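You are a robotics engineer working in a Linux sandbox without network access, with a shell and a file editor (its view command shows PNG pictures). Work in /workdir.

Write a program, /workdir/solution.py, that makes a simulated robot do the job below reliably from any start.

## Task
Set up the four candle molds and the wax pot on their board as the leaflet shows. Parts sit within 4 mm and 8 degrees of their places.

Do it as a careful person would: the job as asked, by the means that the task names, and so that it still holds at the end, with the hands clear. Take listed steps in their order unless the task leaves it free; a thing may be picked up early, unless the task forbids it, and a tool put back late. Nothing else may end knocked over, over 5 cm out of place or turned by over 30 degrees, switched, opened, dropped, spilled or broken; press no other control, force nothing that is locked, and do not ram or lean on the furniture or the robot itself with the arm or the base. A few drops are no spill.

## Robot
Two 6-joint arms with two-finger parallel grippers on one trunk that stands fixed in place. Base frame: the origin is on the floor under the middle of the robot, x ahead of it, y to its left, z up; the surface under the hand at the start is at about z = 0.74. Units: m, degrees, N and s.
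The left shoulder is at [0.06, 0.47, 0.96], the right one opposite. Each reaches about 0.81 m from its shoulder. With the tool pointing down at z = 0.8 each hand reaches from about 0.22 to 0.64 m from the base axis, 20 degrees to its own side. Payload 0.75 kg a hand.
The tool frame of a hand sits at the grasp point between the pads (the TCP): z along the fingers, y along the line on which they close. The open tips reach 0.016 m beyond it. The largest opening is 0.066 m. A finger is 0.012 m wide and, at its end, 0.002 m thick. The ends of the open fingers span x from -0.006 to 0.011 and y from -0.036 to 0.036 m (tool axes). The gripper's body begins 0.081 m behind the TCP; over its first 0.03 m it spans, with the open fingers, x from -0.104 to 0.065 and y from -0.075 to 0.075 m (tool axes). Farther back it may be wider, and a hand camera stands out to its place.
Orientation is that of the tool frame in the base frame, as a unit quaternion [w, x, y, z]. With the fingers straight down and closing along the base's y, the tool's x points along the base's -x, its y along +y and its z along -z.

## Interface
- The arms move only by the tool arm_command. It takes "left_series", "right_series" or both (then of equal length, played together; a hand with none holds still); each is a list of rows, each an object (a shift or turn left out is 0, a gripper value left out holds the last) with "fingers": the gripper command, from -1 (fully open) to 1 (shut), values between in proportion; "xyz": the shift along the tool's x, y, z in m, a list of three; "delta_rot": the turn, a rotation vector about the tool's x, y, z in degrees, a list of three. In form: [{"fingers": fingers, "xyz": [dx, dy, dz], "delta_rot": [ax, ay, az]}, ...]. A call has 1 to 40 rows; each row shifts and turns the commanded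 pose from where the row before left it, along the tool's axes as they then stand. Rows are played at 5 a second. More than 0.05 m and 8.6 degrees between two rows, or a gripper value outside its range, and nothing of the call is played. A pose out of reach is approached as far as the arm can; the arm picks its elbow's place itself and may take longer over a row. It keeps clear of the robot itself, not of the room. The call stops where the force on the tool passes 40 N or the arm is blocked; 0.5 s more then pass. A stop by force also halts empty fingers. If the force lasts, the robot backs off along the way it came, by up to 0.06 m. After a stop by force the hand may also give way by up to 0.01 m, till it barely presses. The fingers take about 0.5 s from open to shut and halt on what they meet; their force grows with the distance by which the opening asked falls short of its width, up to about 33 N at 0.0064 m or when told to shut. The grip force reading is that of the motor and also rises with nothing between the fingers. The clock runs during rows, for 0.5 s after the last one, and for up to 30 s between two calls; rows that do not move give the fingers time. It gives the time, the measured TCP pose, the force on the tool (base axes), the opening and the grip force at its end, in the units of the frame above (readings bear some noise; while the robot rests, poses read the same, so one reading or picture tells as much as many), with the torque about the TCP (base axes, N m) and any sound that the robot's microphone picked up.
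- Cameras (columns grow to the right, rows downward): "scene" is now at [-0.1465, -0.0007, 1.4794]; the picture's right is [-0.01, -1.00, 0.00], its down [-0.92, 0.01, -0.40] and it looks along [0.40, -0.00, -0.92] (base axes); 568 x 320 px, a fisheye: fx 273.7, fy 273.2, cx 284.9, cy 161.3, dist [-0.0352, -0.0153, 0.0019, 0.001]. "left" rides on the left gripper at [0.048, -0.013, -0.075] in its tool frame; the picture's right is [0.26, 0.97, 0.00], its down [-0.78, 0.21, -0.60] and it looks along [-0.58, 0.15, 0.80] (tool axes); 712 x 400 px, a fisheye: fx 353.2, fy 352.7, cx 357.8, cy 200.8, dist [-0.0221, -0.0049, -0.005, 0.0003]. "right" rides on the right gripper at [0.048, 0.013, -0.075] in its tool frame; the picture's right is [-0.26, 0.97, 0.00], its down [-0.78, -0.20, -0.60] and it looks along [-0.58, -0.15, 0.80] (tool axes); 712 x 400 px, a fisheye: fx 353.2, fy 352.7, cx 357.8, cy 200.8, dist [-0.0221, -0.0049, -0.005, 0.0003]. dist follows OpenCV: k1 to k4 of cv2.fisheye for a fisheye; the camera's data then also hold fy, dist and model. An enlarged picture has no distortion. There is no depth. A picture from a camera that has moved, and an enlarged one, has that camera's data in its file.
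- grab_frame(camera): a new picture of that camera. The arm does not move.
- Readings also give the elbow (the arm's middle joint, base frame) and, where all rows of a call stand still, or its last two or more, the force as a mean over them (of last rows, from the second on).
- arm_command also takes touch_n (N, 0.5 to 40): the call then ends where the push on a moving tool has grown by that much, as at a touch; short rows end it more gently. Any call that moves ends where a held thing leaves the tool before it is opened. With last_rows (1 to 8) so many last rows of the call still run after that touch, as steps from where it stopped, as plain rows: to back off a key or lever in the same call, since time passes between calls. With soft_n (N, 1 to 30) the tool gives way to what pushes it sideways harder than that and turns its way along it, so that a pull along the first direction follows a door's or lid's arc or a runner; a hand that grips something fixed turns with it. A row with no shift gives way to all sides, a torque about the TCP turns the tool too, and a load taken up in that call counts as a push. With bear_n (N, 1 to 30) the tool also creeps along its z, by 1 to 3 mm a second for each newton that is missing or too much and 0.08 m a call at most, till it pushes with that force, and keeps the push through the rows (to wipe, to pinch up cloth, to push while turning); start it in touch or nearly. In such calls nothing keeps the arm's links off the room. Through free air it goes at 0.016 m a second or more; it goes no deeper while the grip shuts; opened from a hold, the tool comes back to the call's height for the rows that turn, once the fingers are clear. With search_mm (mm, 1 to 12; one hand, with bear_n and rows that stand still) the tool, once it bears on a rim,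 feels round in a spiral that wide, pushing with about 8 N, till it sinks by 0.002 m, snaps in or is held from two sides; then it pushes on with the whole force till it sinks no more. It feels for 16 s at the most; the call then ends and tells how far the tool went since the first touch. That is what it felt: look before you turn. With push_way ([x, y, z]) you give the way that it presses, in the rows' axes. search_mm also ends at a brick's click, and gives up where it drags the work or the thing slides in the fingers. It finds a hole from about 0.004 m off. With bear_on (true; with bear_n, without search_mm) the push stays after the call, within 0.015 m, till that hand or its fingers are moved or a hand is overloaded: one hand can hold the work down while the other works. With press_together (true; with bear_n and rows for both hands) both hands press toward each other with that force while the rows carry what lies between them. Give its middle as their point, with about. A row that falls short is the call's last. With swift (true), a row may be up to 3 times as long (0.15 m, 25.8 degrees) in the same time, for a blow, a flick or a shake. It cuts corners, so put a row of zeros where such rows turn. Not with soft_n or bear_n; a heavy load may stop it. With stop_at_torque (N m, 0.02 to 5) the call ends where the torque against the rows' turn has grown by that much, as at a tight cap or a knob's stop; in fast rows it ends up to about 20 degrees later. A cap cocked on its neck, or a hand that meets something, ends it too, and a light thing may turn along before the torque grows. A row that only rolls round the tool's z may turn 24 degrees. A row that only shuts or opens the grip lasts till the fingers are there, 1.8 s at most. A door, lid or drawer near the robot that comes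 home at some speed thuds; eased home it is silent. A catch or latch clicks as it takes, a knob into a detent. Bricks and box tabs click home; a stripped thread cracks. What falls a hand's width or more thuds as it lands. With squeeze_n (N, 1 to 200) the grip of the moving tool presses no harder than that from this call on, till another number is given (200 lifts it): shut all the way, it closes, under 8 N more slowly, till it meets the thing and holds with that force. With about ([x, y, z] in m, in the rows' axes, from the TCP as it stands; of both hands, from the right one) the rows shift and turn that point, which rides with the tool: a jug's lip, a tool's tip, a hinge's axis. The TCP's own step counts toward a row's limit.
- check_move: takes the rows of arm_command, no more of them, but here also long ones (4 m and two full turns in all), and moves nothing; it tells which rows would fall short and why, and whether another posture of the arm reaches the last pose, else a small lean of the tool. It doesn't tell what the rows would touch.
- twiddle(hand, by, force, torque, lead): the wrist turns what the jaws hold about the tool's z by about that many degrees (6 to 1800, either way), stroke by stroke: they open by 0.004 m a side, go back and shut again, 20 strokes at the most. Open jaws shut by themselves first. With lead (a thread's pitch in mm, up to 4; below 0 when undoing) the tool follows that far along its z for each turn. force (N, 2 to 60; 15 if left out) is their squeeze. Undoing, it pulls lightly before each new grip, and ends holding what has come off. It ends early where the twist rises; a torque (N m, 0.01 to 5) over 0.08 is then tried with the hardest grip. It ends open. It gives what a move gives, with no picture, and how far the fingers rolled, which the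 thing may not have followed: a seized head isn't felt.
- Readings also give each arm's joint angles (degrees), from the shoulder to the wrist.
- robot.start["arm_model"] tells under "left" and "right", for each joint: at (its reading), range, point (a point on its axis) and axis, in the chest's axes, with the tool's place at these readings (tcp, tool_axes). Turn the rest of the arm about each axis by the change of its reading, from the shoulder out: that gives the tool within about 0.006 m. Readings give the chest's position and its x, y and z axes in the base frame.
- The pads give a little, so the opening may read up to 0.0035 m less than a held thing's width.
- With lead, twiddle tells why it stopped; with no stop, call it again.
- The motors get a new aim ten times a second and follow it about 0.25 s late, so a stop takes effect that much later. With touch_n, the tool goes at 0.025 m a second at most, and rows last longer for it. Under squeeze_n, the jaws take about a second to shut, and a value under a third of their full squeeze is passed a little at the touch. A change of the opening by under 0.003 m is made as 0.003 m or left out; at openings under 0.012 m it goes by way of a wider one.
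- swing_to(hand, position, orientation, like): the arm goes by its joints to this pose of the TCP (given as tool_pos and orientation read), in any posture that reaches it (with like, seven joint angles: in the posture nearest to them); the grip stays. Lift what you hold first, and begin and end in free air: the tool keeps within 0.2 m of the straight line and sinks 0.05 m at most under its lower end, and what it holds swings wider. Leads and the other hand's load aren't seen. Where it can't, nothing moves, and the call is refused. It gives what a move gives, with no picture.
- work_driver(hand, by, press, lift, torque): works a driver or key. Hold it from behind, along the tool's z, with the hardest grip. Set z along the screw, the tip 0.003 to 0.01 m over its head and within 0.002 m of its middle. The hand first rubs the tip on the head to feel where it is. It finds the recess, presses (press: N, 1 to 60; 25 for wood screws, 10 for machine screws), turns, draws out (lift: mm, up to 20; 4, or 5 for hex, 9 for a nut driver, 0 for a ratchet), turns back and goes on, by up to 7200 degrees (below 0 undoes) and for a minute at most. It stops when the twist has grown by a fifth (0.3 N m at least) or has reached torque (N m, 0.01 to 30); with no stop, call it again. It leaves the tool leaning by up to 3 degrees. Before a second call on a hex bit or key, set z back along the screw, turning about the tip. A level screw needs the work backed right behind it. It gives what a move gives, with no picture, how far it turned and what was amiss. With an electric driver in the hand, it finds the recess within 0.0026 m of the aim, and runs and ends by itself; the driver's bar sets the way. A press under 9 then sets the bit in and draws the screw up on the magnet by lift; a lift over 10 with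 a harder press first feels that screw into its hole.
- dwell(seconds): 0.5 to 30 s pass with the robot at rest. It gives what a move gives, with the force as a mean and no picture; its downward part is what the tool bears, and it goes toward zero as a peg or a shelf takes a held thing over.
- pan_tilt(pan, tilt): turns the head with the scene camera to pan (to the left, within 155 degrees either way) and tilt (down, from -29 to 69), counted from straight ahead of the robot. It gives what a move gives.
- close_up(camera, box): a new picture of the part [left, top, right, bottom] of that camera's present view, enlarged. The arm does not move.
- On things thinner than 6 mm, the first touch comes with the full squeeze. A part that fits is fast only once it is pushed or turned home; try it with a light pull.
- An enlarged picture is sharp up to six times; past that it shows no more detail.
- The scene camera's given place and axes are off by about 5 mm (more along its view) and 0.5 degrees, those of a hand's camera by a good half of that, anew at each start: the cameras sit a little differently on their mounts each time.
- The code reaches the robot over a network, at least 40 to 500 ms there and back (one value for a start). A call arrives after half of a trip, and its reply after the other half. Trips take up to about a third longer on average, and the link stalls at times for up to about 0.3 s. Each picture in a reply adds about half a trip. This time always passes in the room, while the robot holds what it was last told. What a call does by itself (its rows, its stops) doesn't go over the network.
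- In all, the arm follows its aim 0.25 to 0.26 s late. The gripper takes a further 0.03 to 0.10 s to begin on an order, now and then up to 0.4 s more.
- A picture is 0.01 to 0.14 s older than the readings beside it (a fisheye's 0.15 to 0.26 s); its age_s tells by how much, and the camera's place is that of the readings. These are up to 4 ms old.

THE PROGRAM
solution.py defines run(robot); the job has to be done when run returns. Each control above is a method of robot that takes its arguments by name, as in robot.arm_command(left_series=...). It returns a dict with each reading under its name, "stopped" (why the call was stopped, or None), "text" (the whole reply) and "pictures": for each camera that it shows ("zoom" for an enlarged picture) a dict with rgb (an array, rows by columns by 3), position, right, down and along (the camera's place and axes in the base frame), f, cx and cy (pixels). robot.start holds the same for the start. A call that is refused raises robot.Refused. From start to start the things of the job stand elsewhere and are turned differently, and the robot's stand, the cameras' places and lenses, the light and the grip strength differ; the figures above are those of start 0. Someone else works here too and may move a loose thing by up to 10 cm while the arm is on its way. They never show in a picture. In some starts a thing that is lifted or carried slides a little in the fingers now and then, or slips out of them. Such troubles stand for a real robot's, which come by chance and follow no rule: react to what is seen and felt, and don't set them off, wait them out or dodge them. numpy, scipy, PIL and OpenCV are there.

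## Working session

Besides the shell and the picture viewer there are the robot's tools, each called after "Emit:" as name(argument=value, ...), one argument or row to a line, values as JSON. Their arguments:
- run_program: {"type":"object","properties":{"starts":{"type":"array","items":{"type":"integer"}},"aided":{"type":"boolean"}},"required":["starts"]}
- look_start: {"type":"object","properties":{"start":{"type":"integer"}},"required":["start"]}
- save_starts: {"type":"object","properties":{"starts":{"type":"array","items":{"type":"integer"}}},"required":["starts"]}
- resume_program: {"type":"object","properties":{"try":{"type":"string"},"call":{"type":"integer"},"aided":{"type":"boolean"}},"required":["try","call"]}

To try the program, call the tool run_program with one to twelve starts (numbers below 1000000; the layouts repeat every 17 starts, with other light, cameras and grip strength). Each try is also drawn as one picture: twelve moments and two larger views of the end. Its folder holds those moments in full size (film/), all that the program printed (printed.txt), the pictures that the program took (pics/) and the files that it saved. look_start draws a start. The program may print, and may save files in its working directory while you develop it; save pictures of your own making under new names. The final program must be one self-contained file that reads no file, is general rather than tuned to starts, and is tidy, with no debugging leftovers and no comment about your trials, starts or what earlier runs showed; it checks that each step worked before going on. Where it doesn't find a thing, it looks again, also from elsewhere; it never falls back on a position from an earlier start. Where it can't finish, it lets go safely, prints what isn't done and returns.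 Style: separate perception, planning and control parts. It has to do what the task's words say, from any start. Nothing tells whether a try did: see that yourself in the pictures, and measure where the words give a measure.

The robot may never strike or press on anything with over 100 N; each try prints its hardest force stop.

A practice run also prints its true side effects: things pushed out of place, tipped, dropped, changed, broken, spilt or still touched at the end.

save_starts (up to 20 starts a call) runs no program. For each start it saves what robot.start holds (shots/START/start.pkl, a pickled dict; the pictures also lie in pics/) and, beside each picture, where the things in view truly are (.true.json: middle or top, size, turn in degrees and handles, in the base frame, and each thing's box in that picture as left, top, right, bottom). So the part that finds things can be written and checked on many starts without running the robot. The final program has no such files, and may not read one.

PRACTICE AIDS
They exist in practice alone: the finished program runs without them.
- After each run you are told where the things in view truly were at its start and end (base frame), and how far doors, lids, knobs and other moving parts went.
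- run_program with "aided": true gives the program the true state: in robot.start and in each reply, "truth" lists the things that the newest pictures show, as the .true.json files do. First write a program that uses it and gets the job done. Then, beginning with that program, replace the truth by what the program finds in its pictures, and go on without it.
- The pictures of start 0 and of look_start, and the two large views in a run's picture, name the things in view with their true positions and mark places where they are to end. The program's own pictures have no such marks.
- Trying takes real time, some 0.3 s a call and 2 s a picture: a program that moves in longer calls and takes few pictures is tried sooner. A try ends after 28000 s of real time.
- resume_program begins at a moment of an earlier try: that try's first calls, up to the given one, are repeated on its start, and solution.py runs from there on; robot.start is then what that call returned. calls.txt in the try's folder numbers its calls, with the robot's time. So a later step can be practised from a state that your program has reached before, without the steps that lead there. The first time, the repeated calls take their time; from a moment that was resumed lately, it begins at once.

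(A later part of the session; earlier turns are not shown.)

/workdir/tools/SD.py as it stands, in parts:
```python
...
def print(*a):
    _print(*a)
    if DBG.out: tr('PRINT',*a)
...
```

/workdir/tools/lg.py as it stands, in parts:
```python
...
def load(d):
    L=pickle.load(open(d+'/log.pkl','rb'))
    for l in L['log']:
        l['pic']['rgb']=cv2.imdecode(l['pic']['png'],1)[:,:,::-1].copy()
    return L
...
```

```bash
cd /workdir/tools; sed -n '/^  66 /,/^ 152 /p' ../runs/025_start28/trace.txt | cut -c1-170 | sed 's/ERR.*//' | grep -v "settle n0" | head -70
```

```text
  66  178.5   IS_SEATED r b0.96/379(1.6 1.5 0.0) | floor  0.74/373 @(-149.9 0.3 27.9)(-0.1 0.2 -89.8) 
  66  178.5 fill wide panel (-150.0 -27.3 8.0)
  66  178.5   take l lean20 c0.7 w4 q[ 0 33 85  8 83  8]
  67  189.7     set_fingers 18.0 -> 18.0 g0.0 F[-2  0 -2]
  70  200.8     FIND_PART l r0.65/171(2.1 0.3 -0.0) | wide p 0.72/184 @(443.3 -27.1 4.0)(0.1 -0.0 77.9) 
  71  203.2     settle n1 off(-0.9 -0.1 0.5) 0.2 F[-2  0 -2]
  76  210.7     settle n4 off(-0.2 0.0 0.4) 0.1 F[-2  0 -1]
  77  211.7     set_fingers 0.0 -> 3.1 g25.2 F[0 0 0]
  79  214.3     CHECK_LOAD l L0.84/119 dh(-0.1 0.4 -0.1)(0.3 -0.1 -0.1) @(443.2 -27.0 38.3)(0.4 -0.2 78.1) 
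  79  214.3   hand_over l lean36 c0.0 w4 q[58 38 60 11 47  6] -> r lean55 c0.0 w4 q[24 34 81 50 89 78]
  82  229.1     CHECK_LOAD l L0.78/119 dh(-0.1 -0.1 -0.2)(-0.3 0.0 0.1) @(-126.2 201.1 150.1)(55.3 18.0 29.1) 
  83  231.1     set_fingers 18.0 -> 18.5 g0.0 F[1 0 2]
  85  236.9     FIND_PART r | wide p 0.71/318 @(-126.4 199.5 151.4)(55.4 18.0 -150.1) 
  87  240.8     settle n2 off(-0.1 -1.0 0.6) 0.3 F[ 0  1 -1]
  89  243.8     set_fingers 0.0 -> 3.1 g25.2 F[2 1 1]
  90  244.8     set_fingers 18.0 -> 18.0 g0.0 F[-1  2  0]
  94  256.5     CHECK_LOAD r L0.85/165 dh(-2.4 0.2 -6.1)(0.2 -1.2 -0.1) @(-130.5 198.9 146.8)(56.5 19.8 -149.8) 
  94  256.5   hand_over r lean40 c0.0 w4 q[ 54  40  59  29  51 -18] -> l lean102 c0.0 w4 q[ 18  43 107 106  99  49]
  97  269.5     CHECK_LOAD r L0.73/162 dh(0.3 -0.3 -0.6)(-0.3 -0.5 0.2) @(162.4 128.3 225.0)(-159.9 147.9 154.5) 
 100  280.8     FIND_PART l | wide p 0.80/378 @(162.8 129.9 222.7)(-159.2 147.5 -26.2) 
 101  282.9     settle n1 off(-0.2 0.5 -0.0) 0.3 F[ 1  0 -2]
 103  285.8     set_fingers 0.0 -> 3.1 g25.0 F[ 1 -1  0]
 104  286.7     set_fingers 18.0 -> 18.0 g0.1 F[-4 -3 -2]
 108  298.3     CHECK_LOAD l L0.89/215 dh(0.3 0.0 -0.2)(0.2 -0.6 0.5) @(163.1 129.4 223.5)(-158.6 147.0 -26.8) 
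 108  298.3   hand_over l lean73 c0.0 w4 q[ 23  36  88  77  89 -86] -> r lean36 c0.0 w59 q[ 57  27  75  13  43 -82]
 111  316.2     CHECK_LOAD l L0.91/212 dh(-0.4 -0.1 -0.1)(-0.0 0.3 0.2) @(162.8 169.9 160.0)(-50.5 4.8 -62.6) 
 112  318.4     set_fingers 66.0 -> 65.8 g0.2 F[ 1 -1  1]
 114  326.2     FIND_PART r | wide p 0.82/216 @(163.3 170.3 159.3)(-51.6 4.7 -63.3) 
 116  330.1     settle n2 off(-0.3 0.6 0.6) 0.3 F[1 2 0]
 120  336.1     settle n3 off(0.0 0.7 -0.1) 0.4 F[2 3 1]
 121  337.6     set_fingers 0.0 -> 57.6 g24.6 F[0 3 0]
 122  338.6     set_fingers 18.0 -> 18.0 g0.0 F[-3  0  0]
 126  349.0     CHECK_LOAD r L0.83/162 dh(-0.2 4.1 -0.0)(2.4 0.1 0.4) @(165.4 173.0 162.1)(-53.4 2.5 -63.1) 
 126  349.0   insert r lean25 c0.0 w59 q[  34   56   43   -9   57 -153]
 127  357.6     pass_gate (36.0)
 128  357.6       WATCH r L0.92/195 dh(0.1 -0.2 -0.1)(-0.2 -0.1 -0.2) @(-147.9 -27.1 56.2)(-0.1 0.1 -0.1) 
 129  360.8       settle n1 off(-0.4 -0.1 0.3) 0.2 F[5 4 0]
 130  360.8       WATCH r L0.92/195 dh(-0.0 -0.0 0.0)(-0.0 -0.0 0.0) @(-150.3 -25.0 47.4)(0.1 -0.2 -0.0) 
 132  365.4       settle n2 off(-0.5 -0.2 1.2) 0.1 F[5 4 0]
 134  368.9       lower n2 to 23.0 off(-1.7 -1.5 18.7) @(-150.9 -23.9 26.7)(0.2 -0.5 0.2) F[-1  0  0] 
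 134  368.9     pass_gate (20.0)
 135  368.9       WATCH r b0.87/392(-1.0 -0.9 0.0) 0.2s 
 143  380.5       settle n8 off(0.0 0.7 2.2) 0.2 F[4 3 0]
 146  385.7       lower n3 to 0.0 off(1.3 -0.3 -0.3) @(-150.7 -28.4 7.7)(0.1 0.2 0.1) F[3 3 0] 
 147  386.6     set_fingers 66.0 -> 66.0 g0.1 F[ 3  2 -1]
 149  388.9   IS_SEATED r b0.99/413(0.2 0.4 0.2) | wide p 0.77/186 @(-149.9 -27.3 8.0)(0.1 0.1 -0.0) 
 149  388.9 fill wide panel (-150.0 27.3 8.0)
 149  388.9   take l lean35 c3.2 w4 q[  8  57  55  14 104  16]
 153  406.5     FIND_PART l r0.55/278(4.9 -1.9 -0.1) | wide p 0.68/179 @(360.5 -8.6 4.1)(0.5 -0.1 -102.2) 
 155  410.5     settle n2 off(-0.1 -0.6 0.7) 0.1 F[2 0 0]
 157  413.9     settle n1 off(0.3 -0.5 -0.4) 0.3 F[ 6 -1 -1]
 158  414.9     set_fingers 0.0 -> 3.1 g24.9 F[2 0 0]
 160  417.5     CHECK_LOAD l L0.90/129 dh(0.2 0.4 -0.2)(0.6 -0.2 -0.2) @(361.2 -10.0 38.5)(0.1 0.3 -102.1) 
 160  417.5   hand_over l lean33 c0.0 w4 q[ 46  34  66  38  77 131] -> r lean45 c0.0 w4 q[ 43  17  93  48  55 129]
 163  429.4     CHECK_LOAD l L0.89/133 dh(0.1 -0.4 0.0)(-0.6 -0.1 0.1) @(46.1 243.6 156.0)(-14.2 -13.8 -24.9) 
 164  432.2     set_fingers 18.0 -> 18.3 g0.1 F[1 1 1]
 166  440.5     FIND_PART r | wide p 0.71/206 @(42.1 242.0 155.2)(-14.5 -13.8 155.4) 
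 167  442.9     settle n1 off(-1.2 0.0 0.8) 0.2 F[-1 -1 -1]
 169  445.7     set_fingers 0.0 -> 3.1 g25.2 F[4 3 1]
 170  446.5     set_fingers 18.0 -> 18.0 g0.0 F[ 1 -1  0]
 174  457.3     CHECK_LOAD r L0.86/122 dh(0.6 -0.3 -0.2)(-0.3 -0.3 -0.1) @(41.5 243.0 156.2)(-14.2 -14.3 155.7) 
 174  457.3   insert r lean35 c0.0 w4 q[21 64 31 34 83 98]
 175  465.0     pass_gate (36.0)
 176  465.0       WATCH r L0.80/122 dh(-0.2 0.3 0.1)(0.3 0.1 0.2) @(-149.6 28.0 52.1)(0.0 -0.4 -179.7) 
 178  469.4       settle n2 off(-0.4 -0.2 -0.1) 0.2 F[3 1 1]
 180  472.4       lower n2 to 23.0 off(-0.1 0.1 22.4) @(-148.8 28.8 30.4)(-0.1 0.0 -179.7) F[-7 -2  0] 
 180  472.4     pass_gate (20.0)
 181  472.4       WATCH r b1.00/143(0.7 1.2 0.0) 0.2s 
 187  481.6       settle n6 off(-0.2 -0.6 -1.0) 0.3 F[-5 -2  0]
 190  486.7       lower n3 to 0.0 off(0.5 -0.4 -0.7) @(-150.5 26.9 7.3)(0.0 -0.0 -180.0) F[10  4  3] 
```

```bash
cd /workdir/tools; export OMP_NUM_THREADS=1 OPENBLAS_NUM_THREADS=1; cat > t47.py <<'E'
import pickle,glob,sys,numpy as np
for name,thing,p0 in (('025_start28','votive mold',(0.538,-0.455)),('025_start21','clamp collar',(0.456,0.149))):
    log=pickle.load(open(glob.glob('/workdir/runs/%s'%name)[0]+'/calls.pkl','rb'));prev=None
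    for i,(n,a,e) in enumerate(log):
        ts=[t for t in e.get('truth') or [] if t['name']==thing and np.hypot(*(np.array(t['centre'][:2])-p0))<0.105]
        cur=[tuple(t['centre'][:2]) for t in ts]
        if cur:
            if prev and cur!=prev[1]: print(name,prev,'->',i+1,cur,[ (k,e.get(k)) for k in('left_tool_pos','right_tool_pos')]);break
            prev=(i+1,cur)
E
python3 t47.py; grep -n "fill collar" -A3 ../runs/025_start21/trace.txt | head -5 | cut -c1-100;  grep -n "fill votive" -A3 ../runs/025_start28/trace.txt | head -4| cut -c1-100
```

```text
025_start28 (443, [(0.538, -0.455)]) -> 444 [(0.501, -0.42)] [('left_tool_pos', [0.3022, 0.5629, 1.028]), ('right_tool_pos', [0.5524, -0.485, 0.8199])]
025_start21 (313, [(0.456, 0.149)]) -> 314 [(0.474, 0.24)] [('left_tool_pos', [0.4305, 0.1473, 0.8145]), ('right_tool_pos', [0.3024, -0.5624, 1.0274])]
227: 311  798.6 fill collar (-150.0 0.0 98.0)
228- 311  798.6   take l lean0 c0.0 w25 q[41 40 86  1 51 33]
229- 312  800.9     set_fingers 39.0 -> 38.9 g0.0 F[-1 -2 -1]
230- 315  813.0     FIND_PART l | collar 0.00/412 @(165.8 176.4 -0.0)(-0.0 -0.0 89.8)  0.5s RAISED
--
309: 441 1109.5 fill votive mold (-62.0 0.0 8.0)
310- 441 1109.5   take r lean35 c2.1 w45 q[-9 54 62 25 88 51]
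311- 442 1111.6     set_fingers 59.0 -> 58.7 g0.0 F[ 0 -1 -1]
312- 445 1126.5     FIND_PART r | votive 0.14/214 @(-430.6 158.6 0.0)(-0.0 -0.0 -166.8)  0.2s RAISED
```

```bash
cd /workdir; wc -l src/*; cat src/00_head.py src/10_geometry.py src/20_shape.py
```

```text
   19 src/00_head.py
   98 src/10_geometry.py
  129 src/20_shape.py
  107 src/21_models.py
  115 src/22_kinds.py
  332 src/30_view.py
  100 src/31_search.py
  208 src/32_eyes.py
  117 src/40_kin.py
  303 src/50_plan.py
  133 src/60_control.py
  190 src/70_job.py
 1851 total
"""Sets up the candle mold set on its board, step by step as its leaflet shows.

Perception fits edge models of the parts to enlarged camera pictures and learns how far the arms' readings are off.
Planning picks a hand and a grasp that reach and clear both ends of each move, with a hand-over where one arm can't.
Control steers the soft arms by their joint readings and sets the parts down under the eye of the cameras.
Lengths are in metres; a pose is a 4 x 4 matrix; a part's own frame has its origin in the middle of its foot.
"""
import itertools
from dataclasses import dataclass
from functools import cached_property, lru_cache

import cv2
import numpy as np
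from scipy.spatial import ConvexHull, KDTree
from scipy.spatial.transform import Rotation

MM = 0.001
DEG = np.pi / 180
TABLE_Z = 0.74
# ======================================================================================================================
# Geometry
# ======================================================================================================================


def rotation(vector):
    return cv2.Rodrigues(np.array(vector, float))[0]


def pose(xyz=(0, 0, 0), turn=(0, 0, 0)):
    """The pose at xyz, turned by a rotation vector or matrix."""
    result = np.eye(4)
    result[:3, :3] = turn if np.ndim(turn) == 2 else rotation(turn)
    result[:3, 3] = xyz
    return result


def upright(x, y, z, yaw=0.0):
    return pose((x, y, z), (0, 0, yaw))


def inverse(frame):
    return pose(-frame[:3, :3].T @ frame[:3, 3], frame[:3, :3].T)


def carry(frame, points):
    return np.asarray(points) @ frame[:3, :3].T + frame[:3, 3]


def shifted(frame, xyz):
    """The pose moved along the base's axes."""
    return pose(xyz) @ frame


def raised(frame, height):
    return shifted(frame, (0, 0, height))


def nudged(frame, step):
    """The pose moved by a shift and a rotation vector in its own axes."""
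    return frame @ pose(step[:3], step[3:])


def step_between(start, end):
    """The step that nudges start into end."""
    change = inverse(start) @ end
    return np.concatenate([change[:3, 3], Rotation.from_matrix(change[:3, :3]).as_rotvec()])


def apart(first, second):
    """Distance and angle between two poses."""
    step = step_between(first, second)
    return np.linalg.norm(step[:3]), np.linalg.norm(step[3:])


def yaw_of(frame):
    return np.arctan2(frame[1, 0], frame[0, 0])


def lean_of(frame):
    return np.arccos(np.clip(frame[2, 2], -1, 1))


def wrapped(angle, period=2 * np.pi):
    return (angle + period / 2) % period - period / 2


def unit(vectors):
    return vectors / (np.linalg.norm(vectors, axis=-1, keepdims=True) + 1e-12)


def spread(shift, turn):
    """Standard deviations of a pose, from millimetres and degrees (one value or three of each)."""
    return np.concatenate([np.ones(3) * shift * MM, np.ones(3) * turn * DEG])


class Convex:
    """A convex solid, kept as its bounding planes."""

    def __init__(self, corners):
        hull = ConvexHull(corners)
        planes = hull.equations[np.unique(hull.equations.round(6), axis=0, return_index=True)[1]]
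        self.normals, self.offsets = planes[:, :3], planes[:, 3]
        self.corners = np.asarray(corners, float)[hull.vertices]
        self.faces = np.asarray(corners, float)[hull.simplices]

    def distance(self, points):
        """How far the points lie outside; near corners this is less than the true distance."""
        return (self.normals @ np.atleast_2d(points).T + self.offsets[:, None]).max(axis=0)

    def hides(self, eye, points, margin):
        """Which lines of sight from the eye to the points enter the solid, grown by the margin."""
        at_eye = self.normals @ eye + self.offsets - margin
        rate = self.normals @ (points - eye).T
        crossing = -at_eye[:, None] / np.where(np.abs(rate) < 1e-12, 1e-12, rate)
        enters = np.where(rate < 0, crossing, 0).max(axis=0)
        leaves = np.where(rate >= 0, crossing, 1).min(axis=0)
        return (enters > 0) & (enters < np.minimum(leaves, 1))
# ======================================================================================================================
# Models of the things (their measures are in millimetres)
# ======================================================================================================================


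class Shape:
    """The edges that a camera can see on a thing, and the solids that make it up."""

    def __init__(self, colour=None, spacing=1.5):
        self.colour, self.spacing = colour, spacing
        self.points, self.tangents = np.zeros((0, 3)), np.zeros((0, 3))
        self.rounds, self.solids = np.zeros((0, 8)), []

    def samples(self, points, tangents):
        self.points = np.vstack([self.points, points * MM])
        self.tangents = np.vstack([self.tangents, unit(np.broadcast_to(tangents, points.shape))])
        return self

    def line(self, start, end):
        start, end = np.array(start, float), np.array(end, float)
        length = np.linalg.norm(end - start)
        inset = min(0.25, 1.2 / length)
        fractions = np.linspace(inset, 1 - inset, max(3, round(length / self.spacing)))
        return self.samples(start + fractions[:, None] * (end - start), end - start)

    def loop(self, corners):
        for start, end in zip(corners, np.roll(corners, -1, axis=0)):
            self.line(start, end)
        return self

    def rectangle(self, half_x, half_y, z, x=0.0, y=0.0):
        return self.loop([(x + i * half_x, y + j * half_y, z) for i, j in QUADRANTS])

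    def circle(self, radius, z, x=0.0):
        angles = np.linspace(0, 2 * np.pi, max(16, round(2 * np.pi * radius / self.spacing)), endpoint=False)
        cos, sin, zero = np.cos(angles), np.sin(angles), 0 * angles
        return self.samples(np.c_[x + radius * cos, radius * sin, zero + z], np.c_[-sin, cos, zero])

    def solid(self, corners):
        self.solids.append(Convex(np.array(corners, float) * MM))
        return self

    def block(self, half_x, half_y, low, high, x=0.0, y=0.0):
        return self.solid([(x + i * half_x, y + j * half_y, z) for i, j in QUADRANTS for z in (low, high)])

    def uprights(self, half_x, half_y, low, high, x=0.0, y=0.0):
        for i, j in QUADRANTS:
            self.line((x + i * half_x, y + j * half_y, low), (x + i * half_x, y + j * half_y, high))
        return self

    def box(self, half_x, half_y, low, high, x=0.0, y=0.0):
        self.rectangle(half_x, half_y, low, x, y).rectangle(half_x, half_y, high, x, y)
        return self.uprights(half_x, half_y, low, high, x, y).block(half_x, half_y, low, high, x, y)

    def bevelled_box(self, half_x, half_y, height, bevel):
        corners, halves = [], np.array([half_x, half_y, height / 2])
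        for axis, side in itertools.product(range(3), (-1, 1)):
            signs = np.insert(np.array(QUADRANTS), axis, side, axis=1)
            corners.append(signs * (halves - bevel * (np.arange(3) != axis)) + (0, 0, height / 2))
            self.loop(corners[-1])
        return self.solid(np.vstack(corners))

    def rod(self, start, end, radius, end_radius=None):
        """A round solid, whose two outline edges depend on where it is seen from."""
        start, end, end_radius = np.array(start, float), np.array(end, float), end_radius or radius
        length, axis = np.linalg.norm(end - start), unit(end - start)
        flare = (end_radius - radius) / length
        for way in np.arange(1.5, length - 1.4, self.spacing):
            self.rounds = np.vstack([self.rounds, (*(start + way * axis) * MM, *axis, (radius + way * flare) * MM, flare)])
        across = np.linalg.svd(axis[None])[2][1:]
        angles = np.linspace(0, 2 * np.pi, 24 if radius > 5 else 8, endpoint=False)
        ring = np.c_[np.cos(angles), np.sin(angles)] @ across
        return self.solid(np.vstack([start + radius * ring, end + end_radius * ring]))

    def cylinder(self, radius, low, high, top_radius=None):
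        self.circle(radius, low).circle(top_radius or radius, high)
        return self.rod((0, 0, low), (0, 0, high), radius, top_radius)

    def edges(self, eye, most=10 ** 4):
        """Points and tangents of the edges that the thing doesn't hide itself from an eye in its frame."""
        centres, axes, radii, flares = np.split(self.rounds, (3, 6, 7), axis=1)
        along = ((eye - centres) * axes).sum(axis=1, keepdims=True)
        out = eye - centres - along * axes
        cos = np.clip((radii + flares * along) / (np.linalg.norm(out, axis=1, keepdims=True) + 1e-9), -1, 1)
        points, tangents, sideways = [self.points], [self.tangents], np.abs(cos[:, 0]) < 0.95
        for side in (-1, 1):
            radial = cos * unit(out) + side * np.sqrt(1 - cos ** 2) * np.cross(axes, unit(out))
            points.append((centres + radii * radial)[sideways])
            tangents.append(unit(axes + flares * radial)[sideways])
        every = sum(map(len, points)) // most + 1
        points, tangents = np.vstack(points)[::every], np.vstack(tangents)[::every]
        seen = ~self.hides(eye, points, -0.15 * MM)
        return points[seen], tangents[seen]

    def hides(self, eye, points, margin):
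        hidden = np.zeros(len(points), bool)
        for solid in self.solids:
            hidden |= solid.hides(eye, points, margin)
        return hidden

    def distance(self, points):
        return np.min([solid.distance(points) for solid in self.solids], axis=0)

    @cached_property
    def corners(self):
        return np.vstack([solid.corners for solid in self.solids])

    @cached_property
    def size(self):
        return np.ptp(self.corners, axis=0)

    @cached_property
    def middle(self):
        return (self.corners.min(axis=0) + self.corners.max(axis=0)) / 2

    @cached_property
    def skin(self):
        """Points all over the surface, some millimetres apart."""
        stride = np.clip(self.size.max() / 20, 3 * MM, 10 * MM)
        points = [self.corners, self.points]
        for face in np.vstack([solid.faces for solid in self.solids]):
            count = int(np.linalg.norm(face - np.roll(face, 1, axis=0), axis=1).max() / stride) + 1
            i, j = np.tril_indices(count + 1)
            points.append(np.c_[count - i, i - j, j] @ face / count)
        points = np.vstack(points)
        return points[np.unique((points / stride).round(), axis=0, return_index=True)[1]]


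QUADRANTS = ((1, 1), (-1, 1), (-1, -1), (1, -1))
```

```bash
cd /workdir; cat src/21_models.py src/22_kinds.py
```

```text
# Hue range in degrees and saturation range, after white balance on the table.
COLOURS = {"wood": ((15, 48), (0.25, 1)), "green": ((80, 160), (0.12, 1)), "red": ((-15, 18), (0.45, 1)),
           "blue": ((190, 235), (0.3, 1)), "brass": ((32, 58), (0.4, 1)), "brown": ((5, 38), (0.2, 1))}

BOARD_TOP, BOARD_FLOOR = 28, 8
PILLAR_X, POCKET_XS, POT_X = -150, (-62, 6, 74), 152
RACK_SLOTS = (-63, -21, 21, 63)
FINGER_TIP = np.array([2.5, 0, 16]) * MM


def board_shape():
    shape = Shape("wood", 2.5).rectangle(200, 50, BOARD_TOP).rectangle(200, 50, 2).block(200, 50, 0, BOARD_TOP - 1.2)
    shape.spacing = 1.8
    shape.rectangle(30.6, 30.6, BOARD_TOP, PILLAR_X).rectangle(29.6, 29.6, BOARD_TOP - 1, PILLAR_X)
    shape.rectangle(24.95, 24.95, BOARD_TOP - 0.3, PILLAR_X)
    for side in (-1, 1):
        shape.rectangle(5.55, 20, BOARD_TOP + 0.15, PILLAR_X + side * 38.5)
    for x in POCKET_XS:
        shape.circle(22.1, BOARD_TOP, x)
    return shape.circle(28.4, BOARD_TOP, POT_X)


def rack_shape():
    shape, ends = Shape("wood", 2.0), [-99] + [y + side * 2.5 for y in RACK_SLOTS for side in (-1, 1)] + [81]
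    for low, high in zip(ends[::2], ends[1::2]):
        shape.rectangle(37.5, (high - low) / 2, 23, 0, (high + low) / 2)
    return shape.rectangle(37.5, 90, 0, 0, -9).uprights(37.5, 90, 0, 23, 0, -9).block(37.5, 90, 0, 22.5, 0, -9)


def leaflet_shape():
    sheet = [(0, -211, 0), (0, 211, 0), (150, 211, 260), (150, -211, 260)]
    return Shape(None, 6).loop(sheet).solid(sheet + [(150, -211, 0), (150, 211, 0)])


def with_funnel(shape, top):
    return shape.rectangle(5.3, 5.3, top).rectangle(2.5, 2.5, top - 2.8)


def seal_shape():
    return with_funnel(Shape("red", 1.2).box(24.6, 24.6, 0, 15).rectangle(23.6, 23.6, 16), 16)


def collar_shape():
    shape = Shape("green", 1.5).rectangle(34.5, 34.5, 0).rectangle(34.5, 34.5, 14).uprights(34.5, 34.5, 0, 14)
    shape.rectangle(23.5, 23.5, 14)
    for side in (-1, 1):
        shape.block(34.5, 5.5, 0, 14, 0, side * 29).block(5.5, 34.5, 0, 14, side * 29, 0)
    for i, j in QUADRANTS:
        for half_x, half_y, x, y in ((5, 2, i * 29.5, j * 10.5), (2, 5, j * 10.5, i * 29.5)):
            shape.rectangle(half_x, half_y, 23.3, x, y).uprights(half_x, half_y, 14, 23.3, x, y)
            shape.block(half_x, half_y, 14, 23.3, x, y)
    return shape


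def beam_shape(colour, half):
    """The bridge or a wick bar: a beam on two low feet, with a hole for the pin."""
    shape = Shape(colour, 1.2).rectangle(half, 8, 18).uprights(half, 8, 0, 18).block(half, 8, 4, 18)
    for side in (-1, 1):
        shape.line((5 - half, side * 8, 4), (half - 5, side * 8, 4))
        shape.rectangle(2.5, 8, 0, side * (half - 2.5)).block(2.5, 8, 0, 5, side * (half - 2.5))
    return with_funnel(shape, 18)


def long_pin_shape():
    return Shape(None, 1.2).rod((0, 0, 0), (0, 0, 99), 2).cylinder(7, 99, 113).circle(5, 115)


def short_pin_shape():
    return Shape("brass", 1.2).cylinder(17, 0, 2).rod((0, 0, 2), (0, 0, 79), 2).circle(2, 79)


def with_handle(shape):
    bends = ((27, 0, 65.4), (47.6, 0, 64.5), (47.6, 0, 35.4), (27, 0, 31.2))
    for start, end in zip(bends, bends[1:]):
        shape.rod(start, end, 2.6)
    return shape


def finger_edges(width):
    """The outline of both fingers as the hand's own camera sees them when they are wide open."""
    shape = Shape(None, 1.0)
    for side in (-1, 1):
        gap, mirror = np.array([0, width / MM / 2, 0]), np.array([1, side, 1])
        for start, end in (((7.4, 0, 16), (-2.4, 0, 16)), ((-2.4, 0, 16), (-18.1, 4.35, -28)),
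                           ((7.4, 2.28, 16), (14.8, 17.7, -20))):
            shape.line((gap + start) * mirror, (gap + end) * mirror)
    return shape


@lru_cache(maxsize=None)
def fingers_shape(width):
    blade = [(x, y, 16) for x in (-2.4, 7.4) for y in (0, 2.3)] + [(x, y, -41) for x in (-23, 19.5) for y in (5.3, 26.5)]
    root = [(x, y, z) for x, z in ((-23, -41), (20, -40), (28, -46), (28, -56), (21, -76), (-28, -76), (-28, -56))
            for y in (5, 27)]
    shape = Shape()
    for side, piece in itertools.product((-1, 1), (blade, root)):
        shape.solid((np.array(piece) + (0, width / MM / 2, 0)) * (1, side, 1))
    return shape


@lru_cache(maxsize=None)
def hand_shape(width):
    """The fingers at an opening, and with a little to spare the rail, the camera, the motor and the wrist."""
    shape = Shape()
    shape.solids += fingers_shape(width).solids
    shape.block(35, 81, -116, -72).block(21, 34, -104, -62, 50)
    return shape.block(47, 32, -154, -87, -63).block(40, 40, -239, -112)
DOWN = pose(turn=np.diag([-1.0, 1.0, -1.0]))
WIDEST = 66 * MM


@dataclass(eq=False)
class Grip:
    """A way to hold a part: the tool's pose in the part's frame, the width held and the opening to come and go with."""
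    tool: np.ndarray
    width: float
    opening: float
    cost: float


def grips(centre, width, across=0, tilts=range(-45, 46, 5), cost=0.0):
    """Grips with the fingertips on both sides of a centre, closing along the part's y turned by across degrees.

    The hand is tilted about the line on which it closes.
    """
    return [Grip(pose(np.array(centre) * MM, (0, 0, (across + flip) * DEG)) @ DOWN @ pose(turn=(0, tilt * DEG, 0))
                 @ pose(-FINGER_TIP), width * MM, min(WIDEST, (width + 14) * MM), cost)
            for flip, tilt in itertools.product((0, 180), tilts)]


@dataclass(eq=False)
class Kind:
    """A kind of thing. It looks the same so many times in a turn as it has folds; a round one has none.

    The side grips serve to pass it from hand to hand, and to pick it up where it has fallen over.
    For more reach it may be put in canted about its x by one of the cants (degrees); let go, it settles level.
    """
    name: str
    shape: Shape
    folds: int
    grips: list = ()
    side_grips: list = ()
    stands: bool = True
    cants: tuple = (0,)

    def __post_init__(self):
        self.grips = [grip for grip in (*self.grips, *self.side_grips) if
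                      hand_shape(round(grip.opening, 3)).distance(carry(inverse(grip.tool), self.shape.skin)).min() > 2 * MM]
        self.side_grips = [grip for grip in self.side_grips if grip in self.grips]

    def alike(self, where):
        """The poses in which the thing looks as it does in this one."""
        count = self.folds or 24
        return np.array([where @ pose(turn=(0, 0, 2 * np.pi * i / count)) for i in range(count)])

    def nearest_alike(self, where, other):
        return min(self.alike(where), key=lambda alike: apart(alike, other)[1])


def panel(name, width):
    at_top = grips((0, 0, 87), 4) + grips((0, 0, 90), width, 90, cost=2)
    low_down = [grip for z in (45, 68) for grip in grips((width / 2 - 10, 0, z), 4, tilts=range(-80, 81, 5), cost=3)]
    from_side = grips((width / 2 - 11, 0, 45), 4, tilts=(-110, -90, 90, 110), cost=1)
    return Kind(name, Shape().bevelled_box(width / 2, 2, 100, 0.5), 2, at_top + low_down, from_side, False)


def beam_grips(*offsets):
    """Grips across a beam, at its middle or, for more reach, to one side."""
    return [grip for x in offsets for grip in grips((x, 0, 11), 16, cost=(x / 8) ** 2)]


BOARD = Kind("board", board_shape(), 1)
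RACK = Kind("rack", rack_shape(), 1)
BLOCK = Kind("pin block", Shape("wood").box(22, 22, 0, 30), 4)
LEAFLET = Kind("leaflet", leaflet_shape(), 1)
SEAL = Kind("floor seal", seal_shape(), 4, grips((0, 0, 8), 49.2))
WIDE_PANEL, NARROW_PANEL = panel("wide panel", 59), panel("narrow panel", 49)
COLLAR = Kind("collar", collar_shape(), 4, grips((29.5, 0, 18.5), 25, tilts=range(-35, 36, 5)))
BRIDGE = Kind("bridge", beam_shape("green", 40), 2, beam_grips(0, -13, 13), cants=(0, -4, 4, -8, 8, -12, 12))
LONG_PIN = Kind("long wick pin", long_pin_shape(), 0,
                grips((0, 0, 106), 14) + grips((0, 0, 70), 4, tilts=range(-80, 81, 10), cost=3),
                grips((-3, 0, 70), 4, tilts=(-90, 90), cost=1) + grips((-3, 0, 40), 4, tilts=(-110, 110), cost=1), False)
MOLD = Kind("votive mold", Shape().cylinder(20.6, 0.5, 50, 23).circle(20.1, 50), 0, grips((0, 0, 38), 45))
SHORT_PIN = Kind("short wick pin", short_pin_shape(), 0, grips((0, 0, 68), 4))
BAR = Kind("wick bar", beam_shape("brown", 29), 2, beam_grips(0, -16, 16) + grips((0, 0, 11), 58, 90, cost=2),
           cants=(0, -4, 4))
POT = Kind("wax pot", with_handle(Shape("blue").cylinder(27.4, 1.3, 74).circle(24.3, 74)), 1,
           grips((0, 0, 58), 54.8) + grips((0, 0, 58), 54.8, 30, cost=0.5) + grips((0, 0, 58), 54.8, -30, cost=0.5))
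HANDLE, POT_BODY = with_handle(Shape("blue", 1.0)), Shape().cylinder(27.4, 0, 74)


@dataclass(eq=False)
class Place:
    """Where a part belongs in the board's frame.

    The gates are the heights above that seat at which it enters something on its way down, each with the places
    of the parts that it has to fit there.
    """
    kind: Kind
    seat: np.ndarray
    gates: dict


def leaflet_steps():
    """The places of all parts, in the leaflet's order."""
    def add(kind, x, y, z, yaw, gates):
        places.append(Place(kind, upright(x * MM, y * MM, z * MM, yaw * DEG), {h * MM: on for h, on in gates.items()}))
        return places[-1]

    places = []
    seal = add(SEAL, PILLAR_X, 0, BOARD_TOP, 0, {6: []})
    wide = [add(WIDE_PANEL, PILLAR_X, y, BOARD_FLOOR, 0, {36: [seal], 20: []}) for y in (27.3, -27.3)]
    narrow = [add(NARROW_PANEL, PILLAR_X + x, 0, BOARD_FLOOR, 90, {100: wide, 36: [seal], 20: []}) for x in (27.3, -27.3)]
    collar = add(COLLAR, PILLAR_X, 0, 98, 0, {10: wide + narrow})
    bridge = add(BRIDGE, PILLAR_X, 0, 108, 0, {13: [collar]})
    add(LONG_PIN, PILLAR_X, 0, 34, 0, {92: [bridge], 10: []})
    molds = [add(MOLD, x, 0, BOARD_FLOOR, 0, {20: []}) for x in POCKET_XS]
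    pins = [add(SHORT_PIN, x, 0, 12, 0, {46: [mold]}) for x, mold in zip(POCKET_XS, molds)]
    for x, mold, pin in zip(POCKET_XS, molds, pins):
        add(BAR, x, 0, 54, 90, {38: [pin], 4: [mold]})
    add(POT, POT_X, 0, BOARD_FLOOR, 0, {20: []})
    return places
```

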